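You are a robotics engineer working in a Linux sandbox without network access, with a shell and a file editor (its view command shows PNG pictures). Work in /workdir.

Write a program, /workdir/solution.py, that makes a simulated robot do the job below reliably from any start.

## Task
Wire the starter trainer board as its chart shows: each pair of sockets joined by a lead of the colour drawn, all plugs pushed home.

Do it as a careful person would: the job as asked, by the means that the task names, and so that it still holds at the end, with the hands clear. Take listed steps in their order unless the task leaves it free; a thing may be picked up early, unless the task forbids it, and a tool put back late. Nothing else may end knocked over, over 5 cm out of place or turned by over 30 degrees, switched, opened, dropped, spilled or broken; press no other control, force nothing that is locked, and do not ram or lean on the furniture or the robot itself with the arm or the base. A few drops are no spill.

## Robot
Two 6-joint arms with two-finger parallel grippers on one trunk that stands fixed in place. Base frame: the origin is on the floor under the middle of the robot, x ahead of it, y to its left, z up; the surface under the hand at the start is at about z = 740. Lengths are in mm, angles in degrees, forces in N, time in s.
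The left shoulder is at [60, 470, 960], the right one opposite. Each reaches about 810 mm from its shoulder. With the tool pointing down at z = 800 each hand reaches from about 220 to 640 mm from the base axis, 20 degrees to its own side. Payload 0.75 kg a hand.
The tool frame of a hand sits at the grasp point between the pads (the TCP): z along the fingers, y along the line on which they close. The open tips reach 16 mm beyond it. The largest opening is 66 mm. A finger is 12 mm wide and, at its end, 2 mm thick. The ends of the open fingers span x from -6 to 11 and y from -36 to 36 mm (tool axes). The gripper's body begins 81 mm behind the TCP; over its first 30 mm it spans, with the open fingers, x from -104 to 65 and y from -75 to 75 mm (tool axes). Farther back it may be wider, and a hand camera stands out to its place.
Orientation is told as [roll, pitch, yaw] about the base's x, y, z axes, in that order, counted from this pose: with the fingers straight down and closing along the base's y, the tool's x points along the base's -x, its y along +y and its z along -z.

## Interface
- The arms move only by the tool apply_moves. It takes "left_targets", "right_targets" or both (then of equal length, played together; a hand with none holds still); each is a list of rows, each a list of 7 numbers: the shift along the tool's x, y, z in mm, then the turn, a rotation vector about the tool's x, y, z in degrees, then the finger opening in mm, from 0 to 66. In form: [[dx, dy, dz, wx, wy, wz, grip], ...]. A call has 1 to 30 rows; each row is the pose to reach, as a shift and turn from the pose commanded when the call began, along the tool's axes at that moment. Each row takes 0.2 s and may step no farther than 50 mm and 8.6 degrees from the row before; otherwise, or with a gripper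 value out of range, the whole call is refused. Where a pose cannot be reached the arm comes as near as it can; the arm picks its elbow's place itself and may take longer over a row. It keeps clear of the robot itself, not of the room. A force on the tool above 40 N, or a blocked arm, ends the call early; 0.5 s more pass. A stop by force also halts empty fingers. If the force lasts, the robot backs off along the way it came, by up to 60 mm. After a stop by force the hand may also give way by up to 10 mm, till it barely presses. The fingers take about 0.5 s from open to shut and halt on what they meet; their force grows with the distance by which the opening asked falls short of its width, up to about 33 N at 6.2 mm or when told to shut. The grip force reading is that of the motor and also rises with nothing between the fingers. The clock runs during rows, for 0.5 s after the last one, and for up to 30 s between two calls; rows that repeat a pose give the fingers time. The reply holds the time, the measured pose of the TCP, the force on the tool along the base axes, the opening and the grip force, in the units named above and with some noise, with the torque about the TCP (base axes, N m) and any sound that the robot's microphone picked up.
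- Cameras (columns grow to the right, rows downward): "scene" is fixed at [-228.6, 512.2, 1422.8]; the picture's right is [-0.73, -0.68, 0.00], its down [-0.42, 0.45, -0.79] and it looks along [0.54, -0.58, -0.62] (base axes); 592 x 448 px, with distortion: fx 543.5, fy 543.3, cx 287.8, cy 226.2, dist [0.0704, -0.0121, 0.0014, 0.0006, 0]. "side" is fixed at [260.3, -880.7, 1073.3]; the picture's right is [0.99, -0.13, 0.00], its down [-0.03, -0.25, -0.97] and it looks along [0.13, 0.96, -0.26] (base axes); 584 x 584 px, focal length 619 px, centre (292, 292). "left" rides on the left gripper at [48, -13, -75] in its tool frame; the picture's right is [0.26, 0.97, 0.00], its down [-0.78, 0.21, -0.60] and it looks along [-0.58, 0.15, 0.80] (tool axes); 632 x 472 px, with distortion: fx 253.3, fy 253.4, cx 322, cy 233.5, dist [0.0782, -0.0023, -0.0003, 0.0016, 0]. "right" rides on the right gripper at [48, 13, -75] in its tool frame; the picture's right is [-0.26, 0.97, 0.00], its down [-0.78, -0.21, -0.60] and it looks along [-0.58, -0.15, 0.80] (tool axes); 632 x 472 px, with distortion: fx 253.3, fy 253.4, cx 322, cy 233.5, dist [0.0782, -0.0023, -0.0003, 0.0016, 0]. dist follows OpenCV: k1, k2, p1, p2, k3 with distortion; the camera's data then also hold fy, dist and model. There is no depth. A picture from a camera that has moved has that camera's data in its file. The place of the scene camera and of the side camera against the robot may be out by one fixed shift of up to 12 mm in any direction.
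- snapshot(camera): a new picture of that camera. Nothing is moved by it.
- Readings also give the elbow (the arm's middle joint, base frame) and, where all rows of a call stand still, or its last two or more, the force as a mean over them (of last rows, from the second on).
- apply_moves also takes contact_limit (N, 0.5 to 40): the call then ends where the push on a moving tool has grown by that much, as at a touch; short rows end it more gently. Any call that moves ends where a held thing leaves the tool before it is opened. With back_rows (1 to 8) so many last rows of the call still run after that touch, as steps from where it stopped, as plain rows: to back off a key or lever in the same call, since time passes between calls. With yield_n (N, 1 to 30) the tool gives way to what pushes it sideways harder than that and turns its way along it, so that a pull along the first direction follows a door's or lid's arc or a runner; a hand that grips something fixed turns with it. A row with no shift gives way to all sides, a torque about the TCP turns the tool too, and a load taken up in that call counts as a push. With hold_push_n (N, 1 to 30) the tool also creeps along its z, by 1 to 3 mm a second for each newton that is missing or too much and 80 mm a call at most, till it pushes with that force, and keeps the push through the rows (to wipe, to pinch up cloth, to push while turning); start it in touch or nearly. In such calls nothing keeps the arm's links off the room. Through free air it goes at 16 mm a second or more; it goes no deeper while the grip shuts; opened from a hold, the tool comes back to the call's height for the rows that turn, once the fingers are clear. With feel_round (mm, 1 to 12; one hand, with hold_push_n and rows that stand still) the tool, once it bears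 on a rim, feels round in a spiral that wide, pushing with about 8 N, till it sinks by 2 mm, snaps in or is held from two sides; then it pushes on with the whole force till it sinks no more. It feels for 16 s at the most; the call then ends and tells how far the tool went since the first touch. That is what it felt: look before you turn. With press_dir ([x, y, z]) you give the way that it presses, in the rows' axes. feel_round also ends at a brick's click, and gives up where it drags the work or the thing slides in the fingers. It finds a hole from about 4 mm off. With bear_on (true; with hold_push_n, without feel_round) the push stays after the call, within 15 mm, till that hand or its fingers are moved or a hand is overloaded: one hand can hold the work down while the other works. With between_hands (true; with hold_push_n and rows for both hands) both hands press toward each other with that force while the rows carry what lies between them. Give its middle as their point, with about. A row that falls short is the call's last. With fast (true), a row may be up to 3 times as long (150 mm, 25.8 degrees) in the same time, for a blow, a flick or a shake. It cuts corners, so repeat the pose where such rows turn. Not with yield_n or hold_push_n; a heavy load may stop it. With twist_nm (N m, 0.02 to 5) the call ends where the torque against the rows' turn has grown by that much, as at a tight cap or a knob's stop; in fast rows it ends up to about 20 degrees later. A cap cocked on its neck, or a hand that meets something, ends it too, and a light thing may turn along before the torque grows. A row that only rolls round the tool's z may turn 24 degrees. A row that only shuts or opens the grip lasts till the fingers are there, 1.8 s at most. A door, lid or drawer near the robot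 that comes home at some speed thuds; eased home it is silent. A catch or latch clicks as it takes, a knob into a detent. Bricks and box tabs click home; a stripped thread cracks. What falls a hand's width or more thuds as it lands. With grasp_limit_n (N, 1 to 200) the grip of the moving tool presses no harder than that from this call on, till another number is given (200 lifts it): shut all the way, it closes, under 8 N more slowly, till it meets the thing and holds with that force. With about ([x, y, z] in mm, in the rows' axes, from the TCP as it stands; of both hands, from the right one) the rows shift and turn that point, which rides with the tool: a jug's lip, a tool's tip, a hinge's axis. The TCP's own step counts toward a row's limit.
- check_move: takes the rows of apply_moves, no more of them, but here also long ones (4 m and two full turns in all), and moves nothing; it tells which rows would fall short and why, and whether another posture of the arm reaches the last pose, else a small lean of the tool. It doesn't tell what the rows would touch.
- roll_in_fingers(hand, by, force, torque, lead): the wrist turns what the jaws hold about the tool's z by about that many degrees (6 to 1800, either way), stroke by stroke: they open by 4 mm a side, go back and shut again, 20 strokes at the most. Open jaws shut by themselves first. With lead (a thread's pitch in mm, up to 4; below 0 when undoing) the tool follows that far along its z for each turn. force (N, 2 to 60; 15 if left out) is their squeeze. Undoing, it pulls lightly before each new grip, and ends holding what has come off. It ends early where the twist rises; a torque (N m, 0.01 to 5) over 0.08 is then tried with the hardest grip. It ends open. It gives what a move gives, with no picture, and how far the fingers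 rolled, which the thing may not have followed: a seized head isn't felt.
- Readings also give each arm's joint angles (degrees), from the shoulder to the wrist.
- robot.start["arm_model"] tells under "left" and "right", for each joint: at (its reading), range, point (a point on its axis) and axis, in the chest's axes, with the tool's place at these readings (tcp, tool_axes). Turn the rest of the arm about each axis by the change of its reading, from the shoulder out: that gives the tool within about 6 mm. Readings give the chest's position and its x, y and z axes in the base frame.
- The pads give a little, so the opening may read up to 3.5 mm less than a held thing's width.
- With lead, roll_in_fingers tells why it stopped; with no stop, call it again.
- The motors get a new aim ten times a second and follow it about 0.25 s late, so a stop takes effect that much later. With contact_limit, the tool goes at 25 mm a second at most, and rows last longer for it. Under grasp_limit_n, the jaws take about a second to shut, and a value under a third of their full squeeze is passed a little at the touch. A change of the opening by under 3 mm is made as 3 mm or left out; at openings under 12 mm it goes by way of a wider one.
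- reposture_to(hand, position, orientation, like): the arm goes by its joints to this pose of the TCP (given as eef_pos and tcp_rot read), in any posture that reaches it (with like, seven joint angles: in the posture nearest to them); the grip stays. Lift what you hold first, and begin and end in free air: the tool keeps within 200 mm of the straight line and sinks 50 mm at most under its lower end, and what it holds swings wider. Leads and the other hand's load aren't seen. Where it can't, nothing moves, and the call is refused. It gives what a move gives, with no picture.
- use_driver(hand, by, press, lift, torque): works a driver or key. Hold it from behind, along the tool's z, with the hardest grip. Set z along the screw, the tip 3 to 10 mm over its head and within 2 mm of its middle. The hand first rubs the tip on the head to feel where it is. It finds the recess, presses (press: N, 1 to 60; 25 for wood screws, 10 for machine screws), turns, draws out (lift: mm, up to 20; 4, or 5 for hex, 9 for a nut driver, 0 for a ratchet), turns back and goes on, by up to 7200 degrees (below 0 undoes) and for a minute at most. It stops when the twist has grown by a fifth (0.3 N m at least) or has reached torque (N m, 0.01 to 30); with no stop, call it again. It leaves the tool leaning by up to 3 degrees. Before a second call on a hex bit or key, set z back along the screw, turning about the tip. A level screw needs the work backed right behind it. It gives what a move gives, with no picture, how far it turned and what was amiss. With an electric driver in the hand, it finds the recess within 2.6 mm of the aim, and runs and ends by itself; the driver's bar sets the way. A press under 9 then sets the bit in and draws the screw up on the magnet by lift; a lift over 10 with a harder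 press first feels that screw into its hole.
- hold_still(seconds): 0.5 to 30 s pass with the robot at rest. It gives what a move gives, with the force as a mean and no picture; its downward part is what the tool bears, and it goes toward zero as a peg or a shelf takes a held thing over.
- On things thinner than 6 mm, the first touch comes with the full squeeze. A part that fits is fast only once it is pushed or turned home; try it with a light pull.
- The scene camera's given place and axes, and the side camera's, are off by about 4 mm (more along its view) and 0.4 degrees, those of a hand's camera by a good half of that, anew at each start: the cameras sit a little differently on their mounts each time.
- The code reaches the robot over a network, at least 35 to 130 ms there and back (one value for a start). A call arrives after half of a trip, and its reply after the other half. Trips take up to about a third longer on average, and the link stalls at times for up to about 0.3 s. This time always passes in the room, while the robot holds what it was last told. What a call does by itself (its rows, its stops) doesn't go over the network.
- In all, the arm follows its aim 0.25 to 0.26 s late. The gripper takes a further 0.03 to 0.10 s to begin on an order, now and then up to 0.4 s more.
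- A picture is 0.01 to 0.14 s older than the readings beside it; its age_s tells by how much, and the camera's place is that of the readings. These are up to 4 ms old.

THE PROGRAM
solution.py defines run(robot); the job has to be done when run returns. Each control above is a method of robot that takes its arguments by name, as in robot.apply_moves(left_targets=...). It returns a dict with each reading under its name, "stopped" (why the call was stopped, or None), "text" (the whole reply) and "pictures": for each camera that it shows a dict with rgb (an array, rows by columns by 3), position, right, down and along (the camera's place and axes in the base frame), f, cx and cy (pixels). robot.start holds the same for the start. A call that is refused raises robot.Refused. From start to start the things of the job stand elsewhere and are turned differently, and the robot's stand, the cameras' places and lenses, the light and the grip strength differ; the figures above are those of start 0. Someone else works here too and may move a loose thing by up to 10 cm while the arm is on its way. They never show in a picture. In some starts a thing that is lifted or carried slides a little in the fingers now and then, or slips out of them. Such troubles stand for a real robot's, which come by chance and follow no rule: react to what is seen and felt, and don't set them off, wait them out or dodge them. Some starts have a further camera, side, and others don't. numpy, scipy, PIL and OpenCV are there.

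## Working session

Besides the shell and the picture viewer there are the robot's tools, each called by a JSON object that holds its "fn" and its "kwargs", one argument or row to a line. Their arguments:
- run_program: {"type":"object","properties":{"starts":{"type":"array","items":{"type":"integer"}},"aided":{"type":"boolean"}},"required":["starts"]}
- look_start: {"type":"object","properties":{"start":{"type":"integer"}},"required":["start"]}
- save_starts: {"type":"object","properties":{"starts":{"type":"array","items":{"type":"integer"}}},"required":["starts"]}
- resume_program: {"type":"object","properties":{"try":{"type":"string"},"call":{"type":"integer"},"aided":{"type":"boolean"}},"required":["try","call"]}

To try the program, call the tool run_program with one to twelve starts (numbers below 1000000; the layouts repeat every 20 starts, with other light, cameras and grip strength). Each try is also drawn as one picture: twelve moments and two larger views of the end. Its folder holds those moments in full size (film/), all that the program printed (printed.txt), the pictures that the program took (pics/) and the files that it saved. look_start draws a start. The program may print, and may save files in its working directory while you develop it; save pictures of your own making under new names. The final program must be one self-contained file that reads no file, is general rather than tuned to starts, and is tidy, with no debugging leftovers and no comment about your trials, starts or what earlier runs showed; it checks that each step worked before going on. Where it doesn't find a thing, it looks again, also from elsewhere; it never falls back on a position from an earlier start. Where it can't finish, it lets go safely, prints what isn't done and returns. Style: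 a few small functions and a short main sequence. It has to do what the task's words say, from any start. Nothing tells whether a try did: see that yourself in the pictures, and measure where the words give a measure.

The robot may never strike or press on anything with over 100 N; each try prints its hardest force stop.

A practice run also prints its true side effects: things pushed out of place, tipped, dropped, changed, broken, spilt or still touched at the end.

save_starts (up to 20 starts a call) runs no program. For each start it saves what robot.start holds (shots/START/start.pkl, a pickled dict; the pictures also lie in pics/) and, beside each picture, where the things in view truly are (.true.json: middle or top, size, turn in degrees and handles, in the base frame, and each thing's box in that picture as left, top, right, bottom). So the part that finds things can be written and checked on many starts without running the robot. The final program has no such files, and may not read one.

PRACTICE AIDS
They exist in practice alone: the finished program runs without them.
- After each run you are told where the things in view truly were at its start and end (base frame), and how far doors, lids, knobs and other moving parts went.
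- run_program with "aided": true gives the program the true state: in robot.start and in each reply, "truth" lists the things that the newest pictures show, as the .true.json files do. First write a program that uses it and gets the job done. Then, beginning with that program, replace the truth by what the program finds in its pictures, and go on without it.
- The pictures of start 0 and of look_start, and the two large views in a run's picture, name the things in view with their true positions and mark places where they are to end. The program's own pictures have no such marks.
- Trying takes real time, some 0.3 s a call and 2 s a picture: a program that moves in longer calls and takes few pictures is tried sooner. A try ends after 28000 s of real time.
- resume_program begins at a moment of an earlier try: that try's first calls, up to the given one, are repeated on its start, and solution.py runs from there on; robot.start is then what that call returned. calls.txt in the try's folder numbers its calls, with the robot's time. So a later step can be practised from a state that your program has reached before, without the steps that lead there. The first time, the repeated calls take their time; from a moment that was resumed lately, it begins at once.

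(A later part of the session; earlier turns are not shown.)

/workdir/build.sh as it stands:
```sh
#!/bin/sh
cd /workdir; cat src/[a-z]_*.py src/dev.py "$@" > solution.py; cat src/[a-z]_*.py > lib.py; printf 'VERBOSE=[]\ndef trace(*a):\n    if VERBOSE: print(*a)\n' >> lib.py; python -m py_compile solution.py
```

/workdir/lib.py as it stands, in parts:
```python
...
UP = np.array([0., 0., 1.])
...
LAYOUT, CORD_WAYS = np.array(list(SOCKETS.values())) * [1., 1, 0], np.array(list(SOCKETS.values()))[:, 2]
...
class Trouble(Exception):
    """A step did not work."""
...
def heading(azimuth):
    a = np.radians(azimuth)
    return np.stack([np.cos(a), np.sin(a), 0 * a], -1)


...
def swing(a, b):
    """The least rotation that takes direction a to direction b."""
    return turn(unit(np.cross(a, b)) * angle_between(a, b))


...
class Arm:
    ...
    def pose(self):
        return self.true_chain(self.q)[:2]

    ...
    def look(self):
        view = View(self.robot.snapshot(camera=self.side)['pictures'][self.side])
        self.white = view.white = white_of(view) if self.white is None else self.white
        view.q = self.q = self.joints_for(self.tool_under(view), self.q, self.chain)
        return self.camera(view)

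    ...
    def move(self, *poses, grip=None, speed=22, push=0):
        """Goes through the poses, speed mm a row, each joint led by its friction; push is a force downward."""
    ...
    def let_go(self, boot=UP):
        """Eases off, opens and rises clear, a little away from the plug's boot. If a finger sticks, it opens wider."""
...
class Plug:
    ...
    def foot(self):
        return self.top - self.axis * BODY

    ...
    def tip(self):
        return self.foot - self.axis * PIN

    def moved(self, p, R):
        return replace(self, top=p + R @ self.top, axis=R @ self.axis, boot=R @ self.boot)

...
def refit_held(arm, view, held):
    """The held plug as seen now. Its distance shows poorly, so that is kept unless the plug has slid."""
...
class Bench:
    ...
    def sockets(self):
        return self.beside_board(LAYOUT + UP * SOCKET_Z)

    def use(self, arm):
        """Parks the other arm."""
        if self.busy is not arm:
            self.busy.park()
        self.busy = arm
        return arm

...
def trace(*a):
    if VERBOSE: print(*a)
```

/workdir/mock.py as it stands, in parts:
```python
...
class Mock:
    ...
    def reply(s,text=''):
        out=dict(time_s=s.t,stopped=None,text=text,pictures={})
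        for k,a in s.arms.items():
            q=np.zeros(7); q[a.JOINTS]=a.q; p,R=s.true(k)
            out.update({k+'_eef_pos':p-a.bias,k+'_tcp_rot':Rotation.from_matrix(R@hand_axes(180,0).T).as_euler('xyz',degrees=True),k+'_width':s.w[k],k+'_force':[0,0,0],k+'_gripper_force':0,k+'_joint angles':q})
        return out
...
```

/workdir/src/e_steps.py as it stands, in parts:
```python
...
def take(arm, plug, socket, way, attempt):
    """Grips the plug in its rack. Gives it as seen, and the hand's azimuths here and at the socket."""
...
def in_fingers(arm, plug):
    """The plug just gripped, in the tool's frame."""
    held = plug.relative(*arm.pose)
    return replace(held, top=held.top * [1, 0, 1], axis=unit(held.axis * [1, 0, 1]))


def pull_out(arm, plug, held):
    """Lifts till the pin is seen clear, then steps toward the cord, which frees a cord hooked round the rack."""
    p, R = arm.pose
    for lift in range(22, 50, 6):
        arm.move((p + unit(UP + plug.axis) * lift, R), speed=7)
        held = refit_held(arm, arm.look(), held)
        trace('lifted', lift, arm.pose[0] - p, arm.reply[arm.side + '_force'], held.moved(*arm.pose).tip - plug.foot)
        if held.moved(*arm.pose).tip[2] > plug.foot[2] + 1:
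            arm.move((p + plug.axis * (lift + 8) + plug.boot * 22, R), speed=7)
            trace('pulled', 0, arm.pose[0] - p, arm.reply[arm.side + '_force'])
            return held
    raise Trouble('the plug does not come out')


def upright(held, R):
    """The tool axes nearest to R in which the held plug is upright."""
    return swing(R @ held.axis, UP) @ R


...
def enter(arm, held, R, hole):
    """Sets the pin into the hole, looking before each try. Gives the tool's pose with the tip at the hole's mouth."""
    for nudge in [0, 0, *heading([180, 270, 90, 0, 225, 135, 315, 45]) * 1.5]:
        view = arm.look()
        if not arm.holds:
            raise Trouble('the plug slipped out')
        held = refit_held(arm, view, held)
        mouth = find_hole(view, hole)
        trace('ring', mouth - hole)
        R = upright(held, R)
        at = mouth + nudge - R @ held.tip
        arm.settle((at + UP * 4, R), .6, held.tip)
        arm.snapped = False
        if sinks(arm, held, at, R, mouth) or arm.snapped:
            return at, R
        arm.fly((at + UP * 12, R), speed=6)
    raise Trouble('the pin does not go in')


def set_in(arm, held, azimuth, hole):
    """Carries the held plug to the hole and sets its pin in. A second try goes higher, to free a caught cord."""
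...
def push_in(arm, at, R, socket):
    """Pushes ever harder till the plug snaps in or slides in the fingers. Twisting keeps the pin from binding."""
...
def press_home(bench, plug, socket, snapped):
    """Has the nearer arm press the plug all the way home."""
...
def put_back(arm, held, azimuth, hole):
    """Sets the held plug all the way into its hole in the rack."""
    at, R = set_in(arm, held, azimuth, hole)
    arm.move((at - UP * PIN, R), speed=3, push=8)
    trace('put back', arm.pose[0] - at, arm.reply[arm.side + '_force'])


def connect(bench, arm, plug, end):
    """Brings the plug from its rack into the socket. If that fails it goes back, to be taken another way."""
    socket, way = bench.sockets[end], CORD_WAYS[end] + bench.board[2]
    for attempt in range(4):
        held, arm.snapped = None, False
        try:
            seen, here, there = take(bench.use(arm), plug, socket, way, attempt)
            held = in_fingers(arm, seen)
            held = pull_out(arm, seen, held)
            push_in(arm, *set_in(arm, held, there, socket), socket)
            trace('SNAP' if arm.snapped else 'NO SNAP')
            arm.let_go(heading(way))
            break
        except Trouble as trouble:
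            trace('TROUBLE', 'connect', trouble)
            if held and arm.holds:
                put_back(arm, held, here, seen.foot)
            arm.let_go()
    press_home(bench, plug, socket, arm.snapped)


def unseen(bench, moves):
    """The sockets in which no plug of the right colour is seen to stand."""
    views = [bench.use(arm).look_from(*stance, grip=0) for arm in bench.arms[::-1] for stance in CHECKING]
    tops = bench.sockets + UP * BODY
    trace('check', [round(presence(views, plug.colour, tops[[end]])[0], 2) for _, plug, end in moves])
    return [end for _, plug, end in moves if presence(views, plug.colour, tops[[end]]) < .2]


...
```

View /workdir/v/a.png

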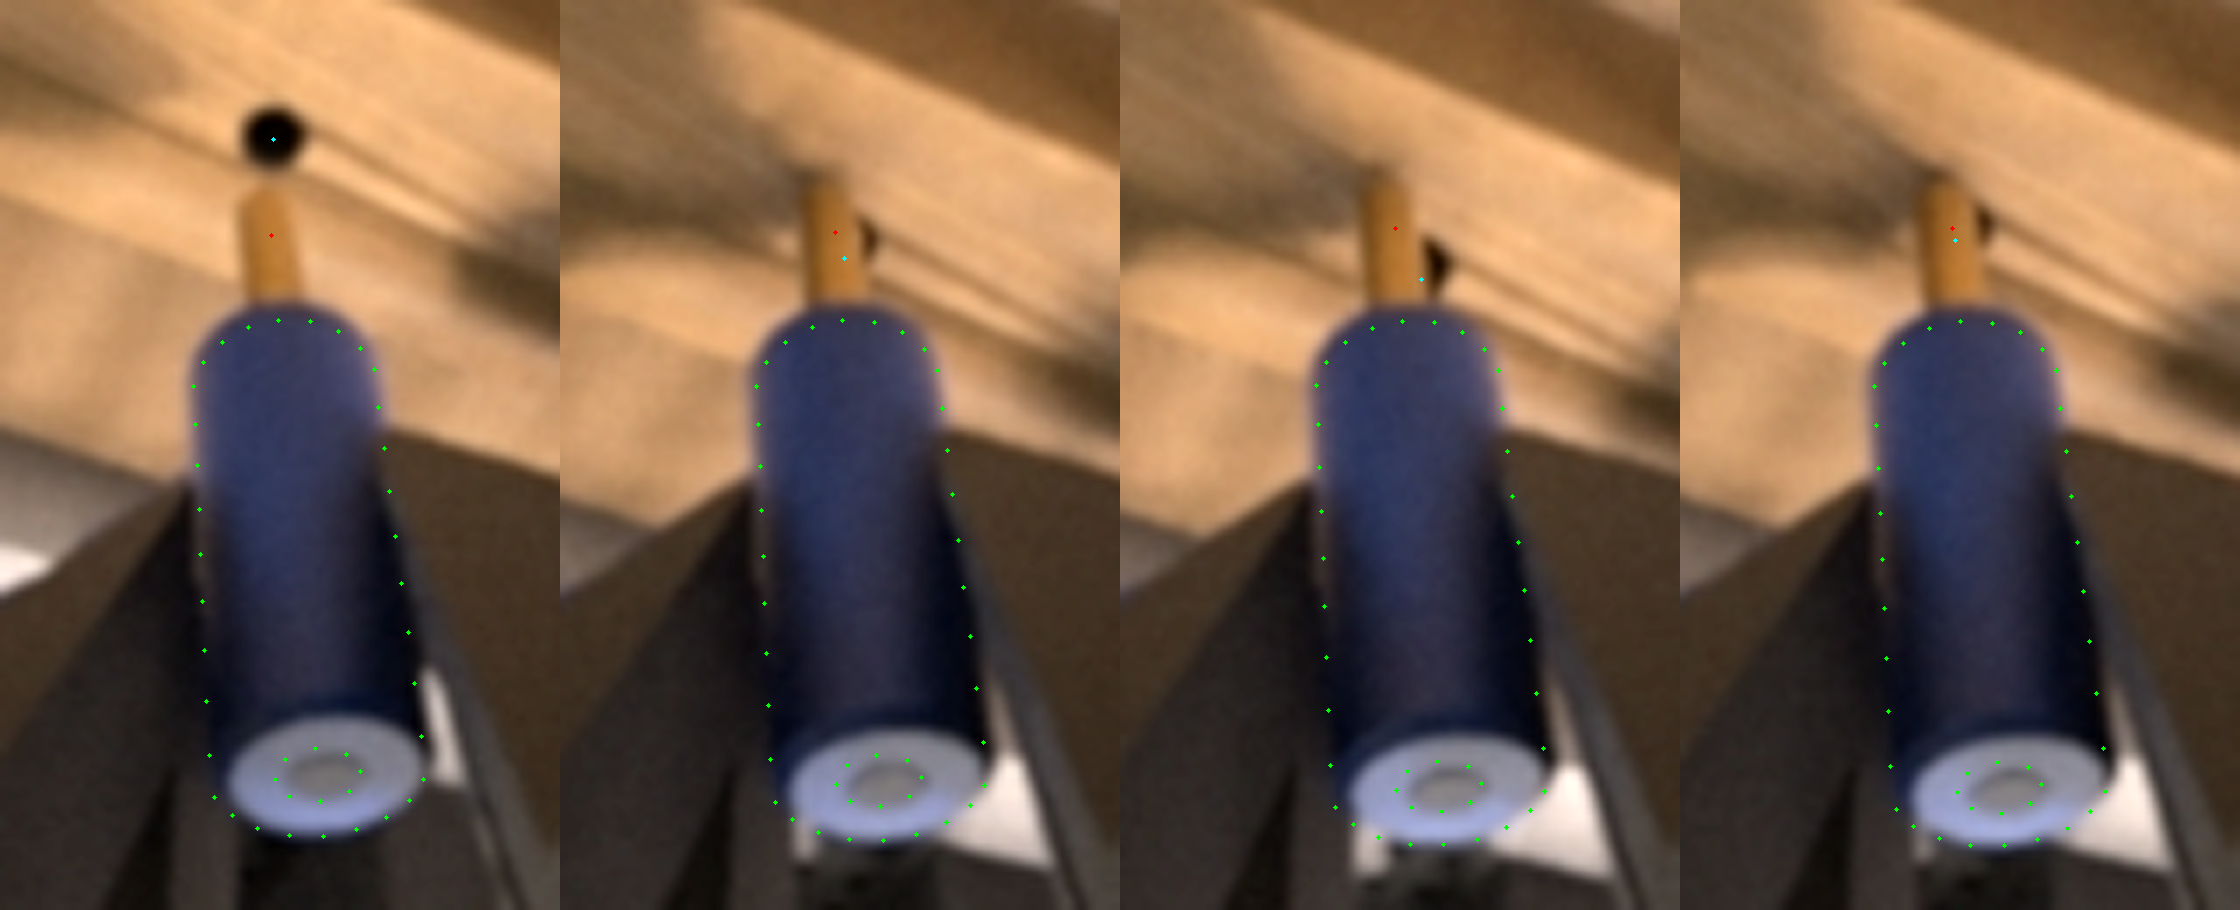

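```bash
cd /workdir && cat t8.py; grep -h "lifted" runs/04[0-8]_*/trace.txt runs/050_*/trace.txt | python -c "
import sys,re,numpy as np
rows=[]
for l in sys.stdin:
    n=[float(x) for x in re.findall(r'-?\d+\.?\d*',l.split('lifted')[1])]
    rows.append(n)
r=np.array([x for x in rows if len(x)==10]); print(len(r))
f=r[r[:,0]==22]; print(len(f),np.percentile(f[:,3],[0,2,10,50,90,100]),np.percentile(f[:,6],[0,2,10,50,90,100]))
print(f[np.argsort(f[:,3])[:8]]); print(r[r[:,0]>22])
"; grep -l "lifted" runs/*/trace.txt | wc -l; grep -h "pulled" runs/0[23]*/trace.txt | head -5; grep -h "force on the tool" runs/*/trace.txt | cut -c1-150 | head -20; grep -l "force on the tool" runs/*/trace.txt
```

```text
import re,glob,sys,numpy as np
np.set_printoptions(precision=1,suppress=True,linewidth=200)
num=lambda s:[float(x) for x in re.findall(r'-?\d+\.?\d*',s)]
D=[]
for f in sorted(f for r in sys.argv[1:] for f in glob.glob(f'runs/{int(r):03d}_*/trace.txt')):
    cur=None
    for l in open(f):
        if '====' in l: name=l.split()[3]
        if 'closed' in l: cur=dict(run=f[5:17],name=name,held=[],lift=[],hops=0,pulled=None); D.append(cur)
        if cur is None: continue
        if '] held' in l: cur['held'].append(num(l.split('held')[1]))
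        if 'lifted' in l: cur['lift'].append(num(l.split('lifted')[1]))
        if 'pulled' in l: cur['pulled']=num(l.split('pulled')[1])
        if '] hop' in l: cur['hops']+=1
for n in dict.fromkeys(d['name'] for d in D):
    S=[d for d in D if d['name']==n]
    print(n,'lifts',[len(d['lift']) for d in S],'clear',np.array([d['lift'][-1][-1] for d in S]),'hops',[d['hops'] for d in S],'score',np.round([min(d['held'][0][10] for d in S)*100,min(d['held'][len(d['lift'])][10] for d in S)*100]))
for d in D:
    h=np.array(d['held']); k=len(d['lift'])
    if np.abs(h[:k+1,7:10]).max()>4.5: print(d['run'],d['name'],k,h[:k+1,7:10].tolist(),h[:k+1,10])
137
134 [12.54   16.5774 20.369  22.595  23.95   25.22  ] [-15.4   -13.636  -8.7    -7.7    -6.73   -5.2  ]
[[ 2.200e+01  4.600e-01 -4.440e+00  1.254e+01  4.500e+00  2.900e+00
  -1.540e+01  4.900e-01  8.000e-02 -3.600e+00]
 [ 2.200e+01  9.400e-01 -4.560e+00  1.408e+01  3.100e+00  1.600e+00
  -1.520e+01  1.020e+00  1.300e-01 -1.510e+00]
 [ 2.200e+01  3.540e+00 -5.430e+00  1.632e+01  4.500e+00  4.000e-01
  -1.390e+01  2.040e+00 -2.820e+00  5.100e-01]
 [ 2.200e+01  3.830e+00 -5.050e+00  1.671e+01  3.900e+00 -5.000e-01
  -1.290e+01  2.350e+00 -1.740e+00  1.400e+00]
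 [ 2.200e+01  3.490e+00 -4.390e+00  1.681e+01  6.700e+00  4.000e-01
  -1.330e+01  2.000e+00 -1.380e+00  1.550e+00]
 [ 2.200e+01  4.390e+00 -5.110e+00  1.684e+01  6.600e+00  1.300e+00
  -1.320e+01  3.210e+00 -2.370e+00  1.610e+00]
 [ 2.200e+01  4.890e+00 -6.750e+00  1.857e+01  3.000e+00  0.000e+00
  -1.350e+01  3.080e+00 -4.060e+00  3.720e+00]
 [ 2.200e+01 -8.800e-01  1.000e-02  1.938e+01 -1.500e+00 -1.100e+00
  -7.400e+00  5.800e-01 -3.500e-01  3.320e+00]]
[[ 28.     3.04  -6.92  18.83  10.6    0.7  -16.5    3.82  -1.38   2.65]
 [ 28.     1.53  -7.79  17.9   10.7    0.8  -17.5    1.43  -2.76   2.39]
 [ 28.     4.2   -6.48  20.12   6.5    0.3  -18.     2.71  -4.01   4.17]]
9
[55 94s] pulled 0 [ 1.15  0.81 28.74] [-1.4, 0.6, -8.2]
[78 129s] pulled 0 [-2.58 -1.65 29.45] [-0.3, -0.6, -8.8]
[106 172s] pulled 0 [ 0.23  1.15 29.12] [-0.6, -1.3, -8.5]
[130 209s] pulled 0 [ 0.24  0.43 27.75] [-1.0, -1.1, -6.8]
[162 256s] pulled 0 [ 1.55 -0.68 24.01] [-0.9, 0.5, -7.7]
[179 272s] !! apply_moves ['heard: snap', 'stopped in row 10 (right hand): the force on the tool passed its limit at 40 N (the readings are from after
[180 272s] TROUBLE stopped in row 10 (right hand): the force on the tool passed its limit at 40 N (the readings are from after the stop); the commande
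[248 383s] !! apply_moves ['stopped in row 2 (right hand): the force on the tool passed its limit at 40 N (the readings are from after the stop); the 
[249 384s] TROUBLE stopped in row 2 (right hand): the force on the tool passed its limit at 40 N (the readings are from after the stop); the commanded
[210 295s] !! apply_moves ['stopped in row 5 (right hand): the force on the tool passed its limit at 40 N (the readings are from after the stop); the 
[211 296s] TROUBLE stopped in row 5 (right hand): the force on the tool passed its limit at 40 N (the readings are from after the stop); the commanded
[566 861s] !! apply_moves ['stopped in row 2 (right hand): the force on the tool passed its limit at 43 N (the readings are from after the stop); the 
[503 780s] !! apply_moves ['stopped in row 2 (left hand): the force on the tool passed its limit at 40 N (the readings are from after the stop); the c
[200 301s] !! apply_moves ['stopped in row 9 (right hand): the force on the tool passed its limit at 40 N (the readings are from after the stop); the 
[201 302s] TROUBLE connect stopped in row 9 (right hand): the force on the tool passed its limit at 40 N (the readings are from after the stop); the c
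[192 284s] !! apply_moves ['stopped in row 9 (right hand): the force on the tool passed its limit at 40 N (the readings are from after the stop); the 
[193 285s] TROUBLE connect stopped in row 9 (right hand): the force on the tool passed its limit at 40 N (the readings are from after the stop); the c
[83 134s] !! apply_moves ['stopped in row 7 (right hand): the force on the tool passed its limit at 40 N (the readings are from after the stop); the c
[373 544s] !! apply_moves ['stopped in row 2 (left hand): the force on the tool passed its limit at 41 N (the readings are from after the stop); the c
[301 470s] !! apply_moves ['heard: pop', 'stopped in row 5 (left hand): the force on the tool passed its limit at 40 N (the readings are from after th
[260 402s] !! apply_moves ['stopped in row 5 (right hand): the force on the tool passed its limit at 40 N (the readings are from after the stop); the 
[261 403s] TROUBLE connect stopped in row 5 (right hand): the force on the tool passed its limit at 40 N (the readings are from after the stop); the c
[291 442s] !! apply_moves ['stopped in row 4 (right hand): the force on the tool passed its limit at 40 N (the readings are from after the stop); the 
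[292 443s] TROUBLE connect stopped in row 4 (right hand): the force on the tool passed its limit at 40 N (the readings are from after the stop); the c
[271 396s] !! apply_moves ['stopped in row 8 (right hand): the force on the tool passed its limit at 40 N (the readings are from after the stop); the 
runs/015_start10/trace.txt
runs/015_start14/trace.txt
runs/019_start302/trace.txt
runs/019_start310/trace.txt
runs/019_start314/trace.txt
runs/019_start316/trace.txt
runs/020_start406/trace.txt
runs/022_start316/trace.txt
runs/027_start524/trace.txt
runs/027_start530/trace.txt
runs/039_start615/trace.txt
```

```bash
cd /workdir && for r in 019_start310 019_start314 019_start316 027_start524 027_start530 039_start615; do echo "== $r"; grep -B6 -A4 "!!.*force on the tool" runs/$r/trace.txt | cut -c1-170 | head -13; done
```

```text
== 019_start310
[496 771s] settle 2 [ 0.28 -0.48 -0.5 ]
[498 773s] press 6 [-0.22  0.46 -0.4 ] [12.6, -19.4, 4.3] False
[499 775s] press 6 [ 0.08  0.67 -0.5 ] [-6.7, 10.1, 9.2] False
[500 776s] press 12 [-0.32  0.66 -2.3 ] [-6.3, 10.2, 14.1] True
[501 777s] press 16 [-0.    0.26 -2.6 ] [-5.5, 7.4, 20.1] True
[502 778s] press 20 [ 0.3   0.16 -2.4 ] [-9.8, 16.7, 22.8] True
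[503 780s] !! apply_moves ['stopped in row 2 (left hand): the force on the tool passed its limit at 40 N (the readings are from after the stop); the commanded pose is now
[529 820s] check [np.float64(0.71), np.float64(0.69), np.float64(0.75), np.float64(0.64), np.float64(0.56), np.float64(0.7), np.float64(0.76), np.float64(0.78), np.float6
[531 826s] real time 2092.4456276893616 MB 361
[531 826s] END {(374.0, 18.0, 785.0): 0, (374.0, 148.0, 785.0): 0, (374.0, -38.0, 785.0): 0, (374.0, 119.0, 785.0): 1, (270.0, 125.0, 785.0): 0, (374.0, 92.0, 785.0): 1, 
== 019_start314
[189 287s] ==== A2 right blue
[191 290s] locate [ 435.45 -223.68  792.04] [-0.04 -0.01  1.  ] foot [ 3.17 -3.12  0.06] boot -15 score 0.86
[192 290s] offset 90
[194 293s] locate [ 434.78 -224.37  791.66] [ 0.03 -0.08  1.  ] foot [-2.66  1.49 -0.28] boot -18 score 0.57
[198 298s] settle 3 [ 0.34  0.72 -0.41]
[199 299s] closed 10.4 [-2.78  2.13 -1.54]
[200 301s] !! apply_moves ['stopped in row 9 (right hand): the force on the tool passed its limit at 40 N (the readings are from after the stop); the commanded pose is no
[201 302s] TROUBLE connect stopped in row 9 (right hand): the force on the tool passed its limit at 40 N (the readings are from after the stop); the commanded pose is now
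[207 309s] locate [ 431.26 -214.    791.97] [-0.03  0.01  1.  ] foot [-1.2   5.98 -0.01] boot 66 score 0.25
[208 309s] offset -45
[209 309s] offset -60
== 019_start316
[180 269s] ==== A2 right blue
[182 273s] locate [ 433.1  -225.68  792.03] [-0.01 -0.02  1.  ] foot [ 2.5  -3.21  0.03] boot -15 score 0.84
[183 273s] offset 90
[185 275s] locate [ 432.86 -225.96  791.57] [ 0.05 -0.1   0.99] foot [-2.08  2.24 -0.27] boot -18 score 0.55
[190 281s] settle 4 [-0.36  0.85 -1.92]
[191 282s] closed 10.6 [-2.39  1.72 -2.31]
[192 284s] !! apply_moves ['stopped in row 9 (right hand): the force on the tool passed its limit at 40 N (the readings are from after the stop); the commanded pose is no
[193 285s] TROUBLE connect stopped in row 9 (right hand): the force on the tool passed its limit at 40 N (the readings are from after the stop); the commanded pose is now
[199 292s] locate [ 430.87 -221.05  792.  ] [-0.03  0.01  1.  ] foot [0.77 0.49 0.01] boot 153 score 0.29
[200 292s] offset -45
[201 292s] offset 45
== 027_start524
[293 456s] hop 0 ring 0 pushed [-0.63  1.63 -9.07]
[294 457s] push t12 [ -1.14   1.69 -10.78] [8.1, -14.2, 8.6] 32.9 False
[295 459s] push t16 [ -0.59   1.59 -13.74] [10.4, -15.8, 10.2] 32.6 False
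[296 462s] push t18 [ -0.92   1.62 -18.8 ] [14.5, -20.9, 9.7] 32.9 True
[297 464s] push t20 [ -1.41   2.47 -22.02] [9.9, -14.0, 10.3] 33.1 True
[297 464s] SNAP
[301 470s] !! apply_moves ['heard: pop', 'stopped in row 5 (left hand): the force on the tool passed its limit at 40 N (the readings are from after the stop); the command
[306 475s] ==== +A left red
[308 478s] locate [255.53 215.19 792.07] [-0.   -0.05  1.  ] foot [-0.9  -2.17  0.1 ] boot 90 score 0.59
[309 478s] offset -60
[311 481s] locate [256.2  214.63 791.94] [-0.05 -0.11  0.99] foot [ 1.12 -0.98  0.13] boot -165 score 0.57
== 027_start530
[251 386s] ==== A2 right blue
[253 390s] locate [ 439.11 -214.8   791.95] [-0.06 -0.06  1.  ] foot [-1.15 -1.23  0.06] boot -90 score 0.85
[254 390s] offset -45
[256 396s] locate [ 438.58 -216.76  791.37] [-0.11 -0.07  0.99] foot [ 0.06 -2.88 -0.35] boot 63 score 0.65
[258 399s] settle 1 [-0.78 -0.2  -1.64]
[259 400s] closed 10.5 [ 0.78 -0.18 -1.06]
[260 402s] !! apply_moves ['stopped in row 5 (right hand): the force on the tool passed its limit at 40 N (the readings are from after the stop); the commanded pose is no
[261 403s] TROUBLE connect stopped in row 5 (right hand): the force on the tool passed its limit at 40 N (the readings are from after the stop); the commanded pose is now
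[264 407s] held 10.3 [-0.68 -1.58 -1.91] tip [10.88 -0.64 42.61] [-1.31 -0.64 -0.59] score 0.50
[264 407s] ring [-0.92  0.35  0.  ]
[273 417s] settle 7 [ 0.49 -0.78 -6.79]
--
[283 431s] locate [ 438.22 -215.52  792.  ] [-0.06 -0.04  1.  ] foot [-2.03 -2.57  0.08] boot -90 score 0.84
== 039_start615
[265 382s] hop 0 ring 0 pushed [ -3.64  -1.95 -11.48]
[266 384s] push t12 [ -5.62  -3.22 -26.17] [-9.0, -8.8, 5.6] 33.8 False
[267 386s] push t16 [ -4.17  -2.54 -33.38] [6.3, 7.2, 11.3] 33.4 False
[268 389s] push t18 [ -4.15  -2.81 -35.47] [2.7, 3.9, 16.6] 32.7 False
[269 392s] push t20 [ -3.72  -2.7  -35.62] [-0.8, 1.1, 20.6] 33.2 False
[270 394s] push t23 [ -3.64  -2.61 -35.57] [2.8, 2.5, 24.4] 33.1 False
[271 396s] !! apply_moves ['stopped in row 8 (right hand): the force on the tool passed its limit at 40 N (the readings are from after the stop); the commanded pose is no
[272 397s] push t26 [ -4.12  -3.5  -35.26] [-0.9, -0.4, 7.9] 33.1 False
[272 397s] NO SNAP
[275 401s] rose 27.55076257331382 [0.0, -1.1, -6.2] [-1.85 -0.88 27.55]
[278 404s] locate [ 374.94 -146.56  809.97] [ 0.06 -0.05  1.  ] foot [0.47 0.5  0.05] boot -90 score 0.01
```

```bash
cd /workdir && ./build.sh && python harness.py 50_707 268 'arm.q_aim=arm.q+arm.give(arm.q)+arm.lag.mean(0); arm.aim=arm.chain(arm.q_aim)[:2]; Arm.play=spy
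    held=Plug("blue",np.array([-.6,0,.1]),unit(np.array([-.26,0,-.965])),np.array([0,1.,0])); held=refit_held(arm,arm.look(),held); plug=held.moved(p,R); print(plug.axis,plug.foot)
    robot.snapshot(camera="scene")
    for lift in (4,8,12,16,20):
        arm.move((p+unit(UP+plug.axis)*lift,R),speed=7); print(turn_of(arm.pose[1]@R.T))
    held=refit_held(arm,arm.look(),held)' >/dev/null
```

```text
(no output)
```

{"fn": "resume_program", "kwargs": {
  "try": "049_start707",
  "call": 258
}}

```text
start 707: the program ran to its end; ended at 384 s after 8 calls; force stops 0; side effects: tr blue a is still touched; picture: runs/057_start707/film.png
truly, at the start (base frame, mm): red patch lead middle [237.0, 323.0, 750.0]; red banana plug middle [219.0, 220.0, 769.0], turned -180.0 degrees; red banana plug middle [255.0, 220.0, 769.0], turned 180.0 degrees; red patch lead middle [309.0, 323.0, 750.0]; red banana plug middle [291.0, 220.0, 769.0], turned -180.0 degrees; red banana plug middle [327.0, 220.0, 769.0], turned 180.0 degrees; blue patch lead middle [381.0, 323.0, 750.0]; blue banana plug middle [363.0, 220.0, 769.0], turned -180.0 degrees; blue banana plug middle [399.0, 220.0, 769.0], turned 180.0 degrees; green patch lead middle [453.0, 323.0, 750.0]; green banana plug middle [435.0, 220.0, 769.0], turned -180.0 degrees; green banana plug middle [471.0, 220.0, 769.0], turned 180.0 degrees; yellow patch lead middle [237.0, -323.0, 750.0]; yellow banana plug middle [219.0, -220.0, 769.0], turned 0.0 degrees; yellow banana plug middle [255.0, -220.0, 769.0], turned 0.0 degrees; yellow patch lead middle [309.0, -323.0, 750.0]
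truly, at the end (base frame, mm): red patch lead middle [237.0, 323.0, 750.0]; red banana plug middle [219.0, 220.0, 769.0], turned -180.0 degrees; red banana plug middle [255.0, 220.0, 769.0], turned 180.0 degrees; red patch lead middle [309.0, 323.0, 750.0]; red banana plug middle [291.0, 220.0, 769.0], turned -180.0 degrees; red banana plug middle [327.0, 220.0, 769.0], turned 180.0 degrees; blue patch lead middle [381.0, 323.0, 750.0]; blue banana plug middle [363.0, 220.0, 769.0], turned -180.0 degrees; blue banana plug middle [399.0, 220.0, 769.0], turned 180.0 degrees; green patch lead middle [453.0, 323.0, 750.0]; green banana plug middle [435.0, 220.0, 769.0], turned -180.0 degrees; green banana plug middle [471.0, 220.0, 769.0], turned 180.0 degrees; yellow patch lead middle [268.0, -125.0, 769.0]; yellow banana plug middle [270.0, -15.0, 785.0], turned -26.0 degrees; yellow banana plug middle [374.0, -66.0, 785.0], turned -46.0 degrees; yellow patch lead middle [299.0, -207.0, 769.0]
[ 426.1 -230.3  789.5]
held 11.0 [-0.8 -0.6 -0.1] tip [11.6  1.6 44.1] [ 0.2  1.6 -0.4] score 0.42
[-0.  -0.2  1. ] [ 426.7 -224.2  760.4]
[ 425.  -230.8  789.7] [10.7, 5.7, -4.5] 10.8 False
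[-0.3  0.4 -0.1]
[ 424.9 -231.1  789.9] [12.3, 10.0, -11.7] 10.8 False
[-0.3  0.5 -0.1]
[ 424.9 -231.2  790.2] [13.9, 12.5, -15.8] 10.8 False
[-0.3  0.6 -0.4]
[ 424.7 -231.2  790.8] [22.4, 16.4, -19.9] 10.6 False
[-0.5  0.8 -1.1]
[ 424.5 -231.4  791.3] [13.2, 13.7, -25.0] 10.6 False
[-0.6  0.8 -0.6]
held 10.6 [-1.1 -0.1 -0.2] tip [13.   1.  43.6] [ 1.4 -0.6 -0.6] score 0.43
```

```bash
cd /workdir && ls runs/057_start707/pics runs/057_start707/film; python - <<'E'
from PIL import Image
import glob
fs=sorted(glob.glob('runs/057_start707/pics/*right.png'))[-2:]
ims=[Image.open(f).crop((160,80,480,320)).resize((800,600),Image.LANCZOS) for f in fs]
o=Image.new('RGB',(1600,1200))
for i,m in enumerate(ims): o.paste(m,(800*i,0))
s=Image.open(sorted(glob.glob('runs/057_start707/pics/*scene.png'))[-1]); o.paste(s.crop((200,130,440,310)).resize((800,600),Image.LANCZOS),(0,600))
s=Image.open(sorted(glob.glob('runs/057_start707/film/*.png'))[-1]); print(s.size); o.paste(s.resize((800,600)),(800,600))
o.save('v/a.png')
E
```

```text
runs/057_start707/film:
00_375s.png
01_375s.png
02_375s.png
03_377s.png
04_377s.png
05_377s.png
06_377s.png
07_377s.png
08_377s.png
09_384s.png
10_384s.png
11_384s.png

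runs/057_start707/pics:
299_right.json
299_right.png
300_scene.json
300_scene.png
306_right.json
306_right.png
(640, 400)
```

View /workdir/v/a.png

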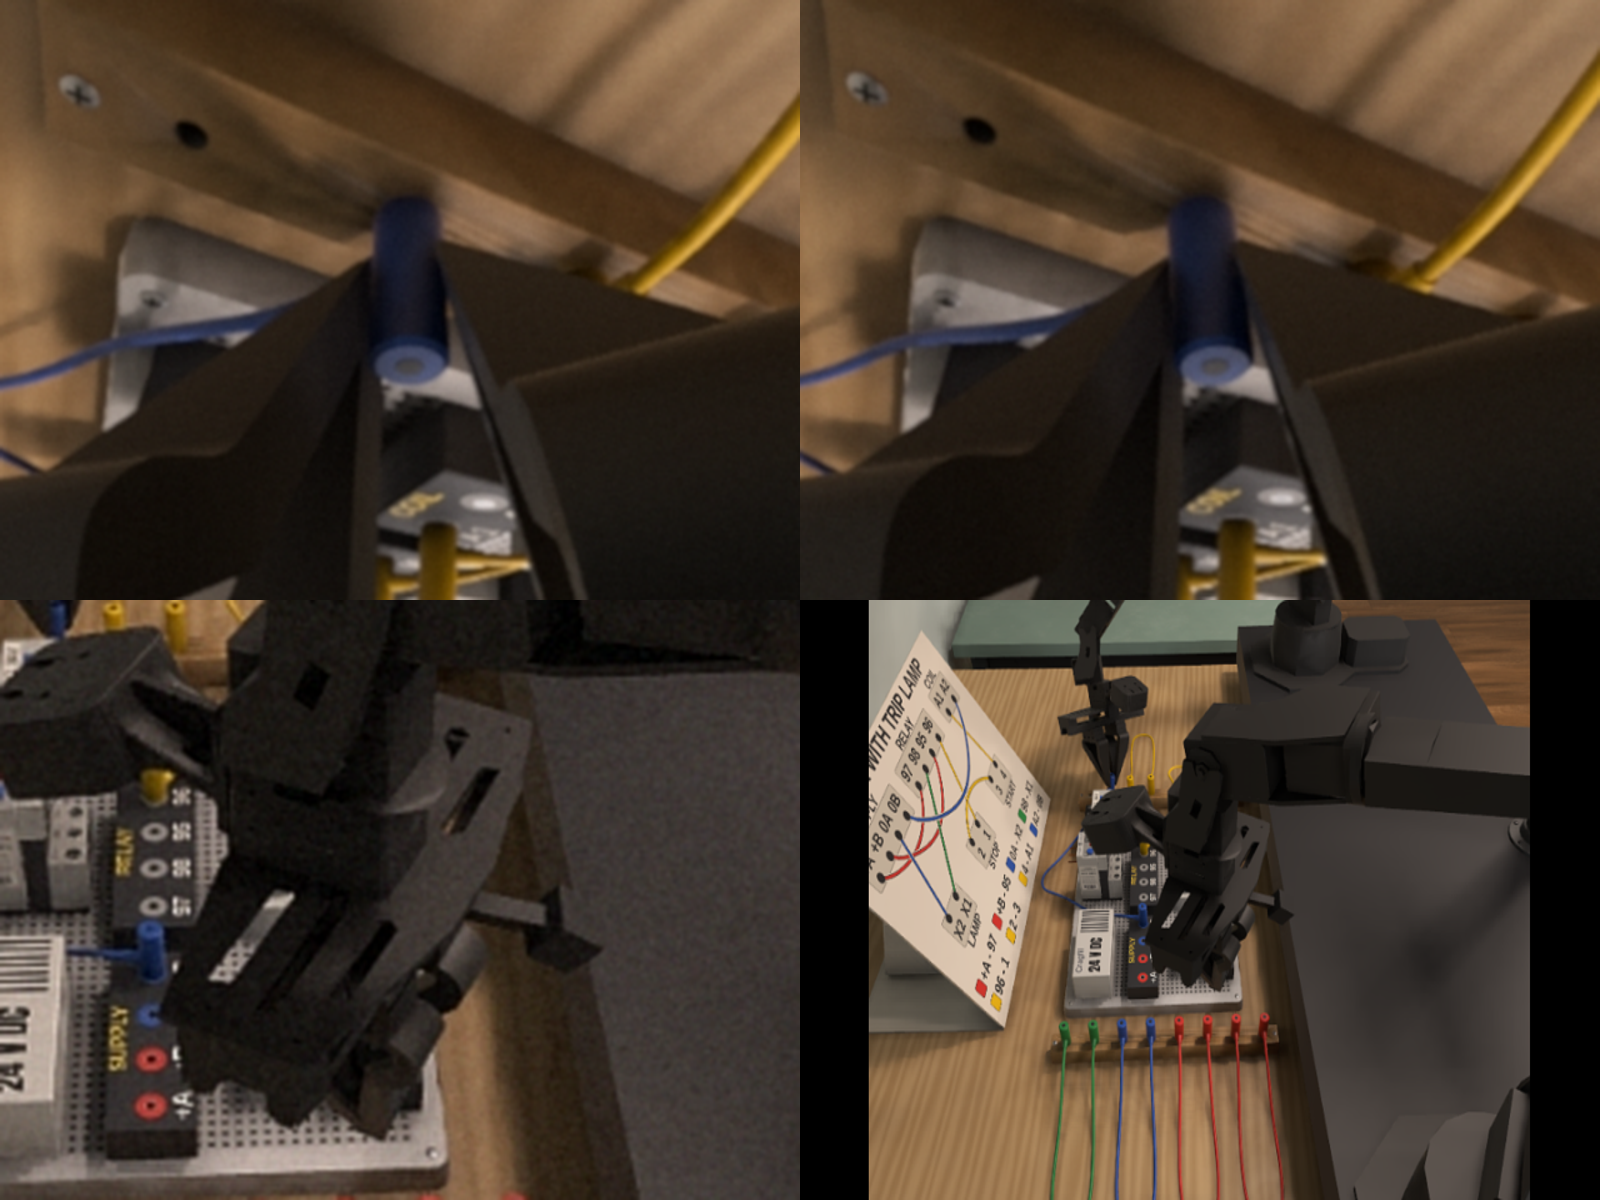

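```bash
cd /workdir && ./build.sh && python harness.py 50_707 268 'arm.q_aim=arm.q+arm.give(arm.q)+arm.lag.mean(0); arm.aim=arm.chain(arm.q_aim)[:2]; Arm.play=spy
    held=Plug("blue",np.array([-.6,0,.1]),unit(np.array([-.26,0,-.965])),np.array([0,1.,0])); plug=held.moved(p,R); np.set_printoptions(precision=2); print(plug.axis,plug.foot)
    W=swing(plug.axis,UP); c=plug.foot; p,R=c+W@(p-c),W@R
    for lift in (2,6,10,14,18,22):
        arm.move((p+UP*lift,R),speed=7); print(turn_of(arm.pose[1]@R.T),arm.pose[0]-p)
    held=refit_held(arm,arm.look(),held)' >/dev/null
```

```text
(no output)
```

{"fn": "resume_program", "kwargs": {
  "try": "049_start707",
  "call": 258
}}

```text
start 707: the program ran to its end; ended at 384 s after 7 calls; force stops 0; side effects: tr blue a is still touched; picture: runs/058_start707/film.png
truly, at the start (base frame, mm): red patch lead middle [237.0, 323.0, 750.0]; red banana plug middle [219.0, 220.0, 769.0], turned -180.0 degrees; red banana plug middle [255.0, 220.0, 769.0], turned 180.0 degrees; red patch lead middle [309.0, 323.0, 750.0]; red banana plug middle [291.0, 220.0, 769.0], turned -180.0 degrees; red banana plug middle [327.0, 220.0, 769.0], turned 180.0 degrees; blue patch lead middle [381.0, 323.0, 750.0]; blue banana plug middle [363.0, 220.0, 769.0], turned -180.0 degrees; blue banana plug middle [399.0, 220.0, 769.0], turned 180.0 degrees; green patch lead middle [453.0, 323.0, 750.0]; green banana plug middle [435.0, 220.0, 769.0], turned -180.0 degrees; green banana plug middle [471.0, 220.0, 769.0], turned 180.0 degrees; yellow patch lead middle [237.0, -323.0, 750.0]; yellow banana plug middle [219.0, -220.0, 769.0], turned 0.0 degrees; yellow banana plug middle [255.0, -220.0, 769.0], turned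 0.0 degrees; yellow patch lead middle [309.0, -323.0, 750.0]
truly, at the end (base frame, mm): red patch lead middle [237.0, 323.0, 750.0]; red banana plug middle [219.0, 220.0, 769.0], turned -180.0 degrees; red banana plug middle [255.0, 220.0, 769.0], turned 180.0 degrees; red patch lead middle [309.0, 323.0, 750.0]; red banana plug middle [291.0, 220.0, 769.0], turned -180.0 degrees; red banana plug middle [327.0, 220.0, 769.0], turned 180.0 degrees; blue patch lead middle [381.0, 323.0, 750.0]; blue banana plug middle [363.0, 220.0, 769.0], turned -180.0 degrees; blue banana plug middle [399.0, 220.0, 769.0], turned 180.0 degrees; green patch lead middle [453.0, 323.0, 750.0]; green banana plug middle [435.0, 220.0, 769.0], turned -180.0 degrees; green banana plug middle [471.0, 220.0, 769.0], turned 180.0 degrees; yellow patch lead middle [268.0, -125.0, 769.0]; yellow banana plug middle [270.0, -15.0, 785.0], turned -26.0 degrees; yellow banana plug middle [374.0, -66.0, 785.0], turned -46.0 degrees; yellow patch lead middle [299.0, -207.0, 769.0]
[ 426.1 -230.3  789.5]
[-0.05 -0.21  0.98] [ 427.3  -223.55  760.32]
[ 426.83 -224.17  789.46] [-9.7, -7.0, 9.0] 10.6 False
[-0.16  0.16  0.16] [-0.84 -0.15 -0.8 ]
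[ 426.35 -224.39  789.87] [4.5, 3.4, -6.6] 10.6 False
[-0.23  0.23  0.18] [-1.32 -0.37 -0.38]
[ 426.36 -224.72  793.05] [1.4, 1.7, -8.6] 10.6 False
[-0.31  0.3   0.29] [-1.32 -0.7   2.79]
[ 426.24 -224.64  797.09] [3.3, 1.5, -6.7] 10.6 False
[-0.25  0.48 -0.01] [-1.43 -0.61  6.83]
[ 426.39 -224.48  800.36] [2.9, 2.5, -6.3] 10.6 False
[-0.41  0.48  0.1 ] [-1.29 -0.46 10.11]
[ 425.82 -225.18  804.12] [6.2, 3.9, -6.6] 10.6 False
[-0.25  0.88 -0.18] [-1.85 -1.16 13.86]
held 10.6 [-0.94 -0.1  -0.12] tip [10.58  0.31 44.41] [-0.78  0.31 -0.1 ] score 0.40
```

```bash
cd /workdir && mkdir -p old/b49 && cp src/*.py old/b49/ && python - <<'E'
p='src/e_steps.py'; s=open(p).read()
a=s.index('def pull_out'); b=s.index('def upright')
s=s[:a]+'''def pull_out(arm, plug, held):
    """Rights the plug so that its pin does not bind, lifts it clear and steps toward the cord to unhook that."""
    (p, R), W = arm.pose, swing(plug.axis, UP)
    p, R = plug.foot + W @ (p - plug.foot), W @ R
    arm.move((p + UP * 2, R), speed=3)
    for lift in range(22, 50, 6):
        with suppress(Trouble):
            arm.move((p + UP * lift, R), speed=7)
        held = refit_held(arm, arm.look(), held)
        trace('lifted', lift, arm.pose[0] - p, arm.reply[arm.side + '_force'], held.moved(*arm.pose).tip - plug.foot)
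        if held.moved(*arm.pose).tip[2] > plug.foot[2] + 1:
            arm.move((p + UP * (lift + 8) + W @ plug.boot * 22, R), speed=7)
            trace('pulled', 0, arm.pose[0] - p, arm.reply[arm.side + '_force'])
            return held
    raise Trouble('the plug does not come out')


'''+s[b:]
s=s.replace('''    for nudge in [0, 0, *heading([180, 270, 90, 0, 225, 135, 315, 45]) * 1.5]:
''','''    around = heading([180, 270, 90, 0, 225, 135, 315, 45])
    for nudge in [0, 0, *around * 1.5, *around * 3]:
''')
a=s.index('def connect'); b=s.index('def unseen')
s=s[:a]+'''def connect(bench, arm, plug, end):
    """Brings the plug from its rack into the socket. If that fails it goes back, to be taken another way."""
    socket, way, held = bench.sockets[end], CORD_WAYS[end] + bench.board[2], None
    for attempt in range(4):
        arm.snapped = False
        try:
            if not held:
                seen, here, there = take(bench.use(arm), plug, socket, way, attempt)
                held = in_fingers(arm, seen)
                held = pull_out(arm, seen, held)
            push_in(arm, *set_in(arm, held, there, socket), socket)
            trace('SNAP' if arm.snapped else 'NO SNAP')
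            arm.let_go(heading(way))
            break
        except Trouble as trouble:
            trace('TROUBLE', 'connect', trouble)
            with suppress(Trouble):
                if held and arm.holds:
                    put_back(arm, held, here, seen.foot)
                held = None
                arm.let_go()
    if arm.holds:
        raise Trouble('it goes neither into its socket nor back into its rack')
    press_home(bench, plug, socket, arm.snapped)


'''+s[b:]
open(p,'w').write(s)
E
cat final.py; grep -l "slipped out\|left the\|leaves" runs/*/trace.txt; grep -h "!!" runs/*/trace.txt | sed 's/^\[[^]]*\]//; s/[0-9]\+/N/g' | cut -c1-140 | sort | uniq -c | sort -rn | head -20; ./build.sh
```

```text
"""Builds the clean program from src/."""
import re,glob,sys
s=''.join(open(f).read() for f in sorted(glob.glob('/workdir/src/[a-z]_*.py')))
s=re.sub(r'(?m)^ *trace\(.*\n','',s)
s=s.replace('for k in range(8):\n            p, R, J','for _ in range(8):\n            p, R, J').replace('except Trouble as trouble:\n            if ','except Trouble:\n            if ')
s=s.replace('except Trouble as trouble:\n            continue','except Trouble:\n            continue')
open(sys.argv[1],'w').write(s)
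runs/015_start14/trace.txt
runs/015_start17/trace.txt
runs/039_start604/trace.txt
     12  !! apply_moves ["right hand out of reach, approached as far as the arm can: row N (row N: the arm would meet the robot's body; short by N.N
      9  !! apply_moves ['stopped in row N (right hand): the force on the tool passed its limit at N N (the readings are from after the stop); the c
      8  !! apply_moves ['right hand out of reach, approached as far as the arm can: row N (row N: joint N at its end (N is at the shoulder); short 
      3  !! apply_moves ['stopped in row N (right hand): the held thing left the tool; the commanded pose is now the measured one']
      2  !! apply_moves ['stopped in row N (left hand): the force on the tool passed its limit at N N (the readings are from after the stop); the co
      2  !! apply_moves ['right hand out of reach, approached as far as the arm can: row N (row N: joint N, N at its end (N is at the shoulder); sho
      1  !! apply_moves ['heard: snap', 'stopped in row N (right hand): the force on the tool passed its limit at N N (the readings are from after t
      1  !! apply_moves ['heard: pop']
      1  !! apply_moves ['heard: pop', 'stopped in row N (left hand): the force on the tool passed its limit at N N (the readings are from after the
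```

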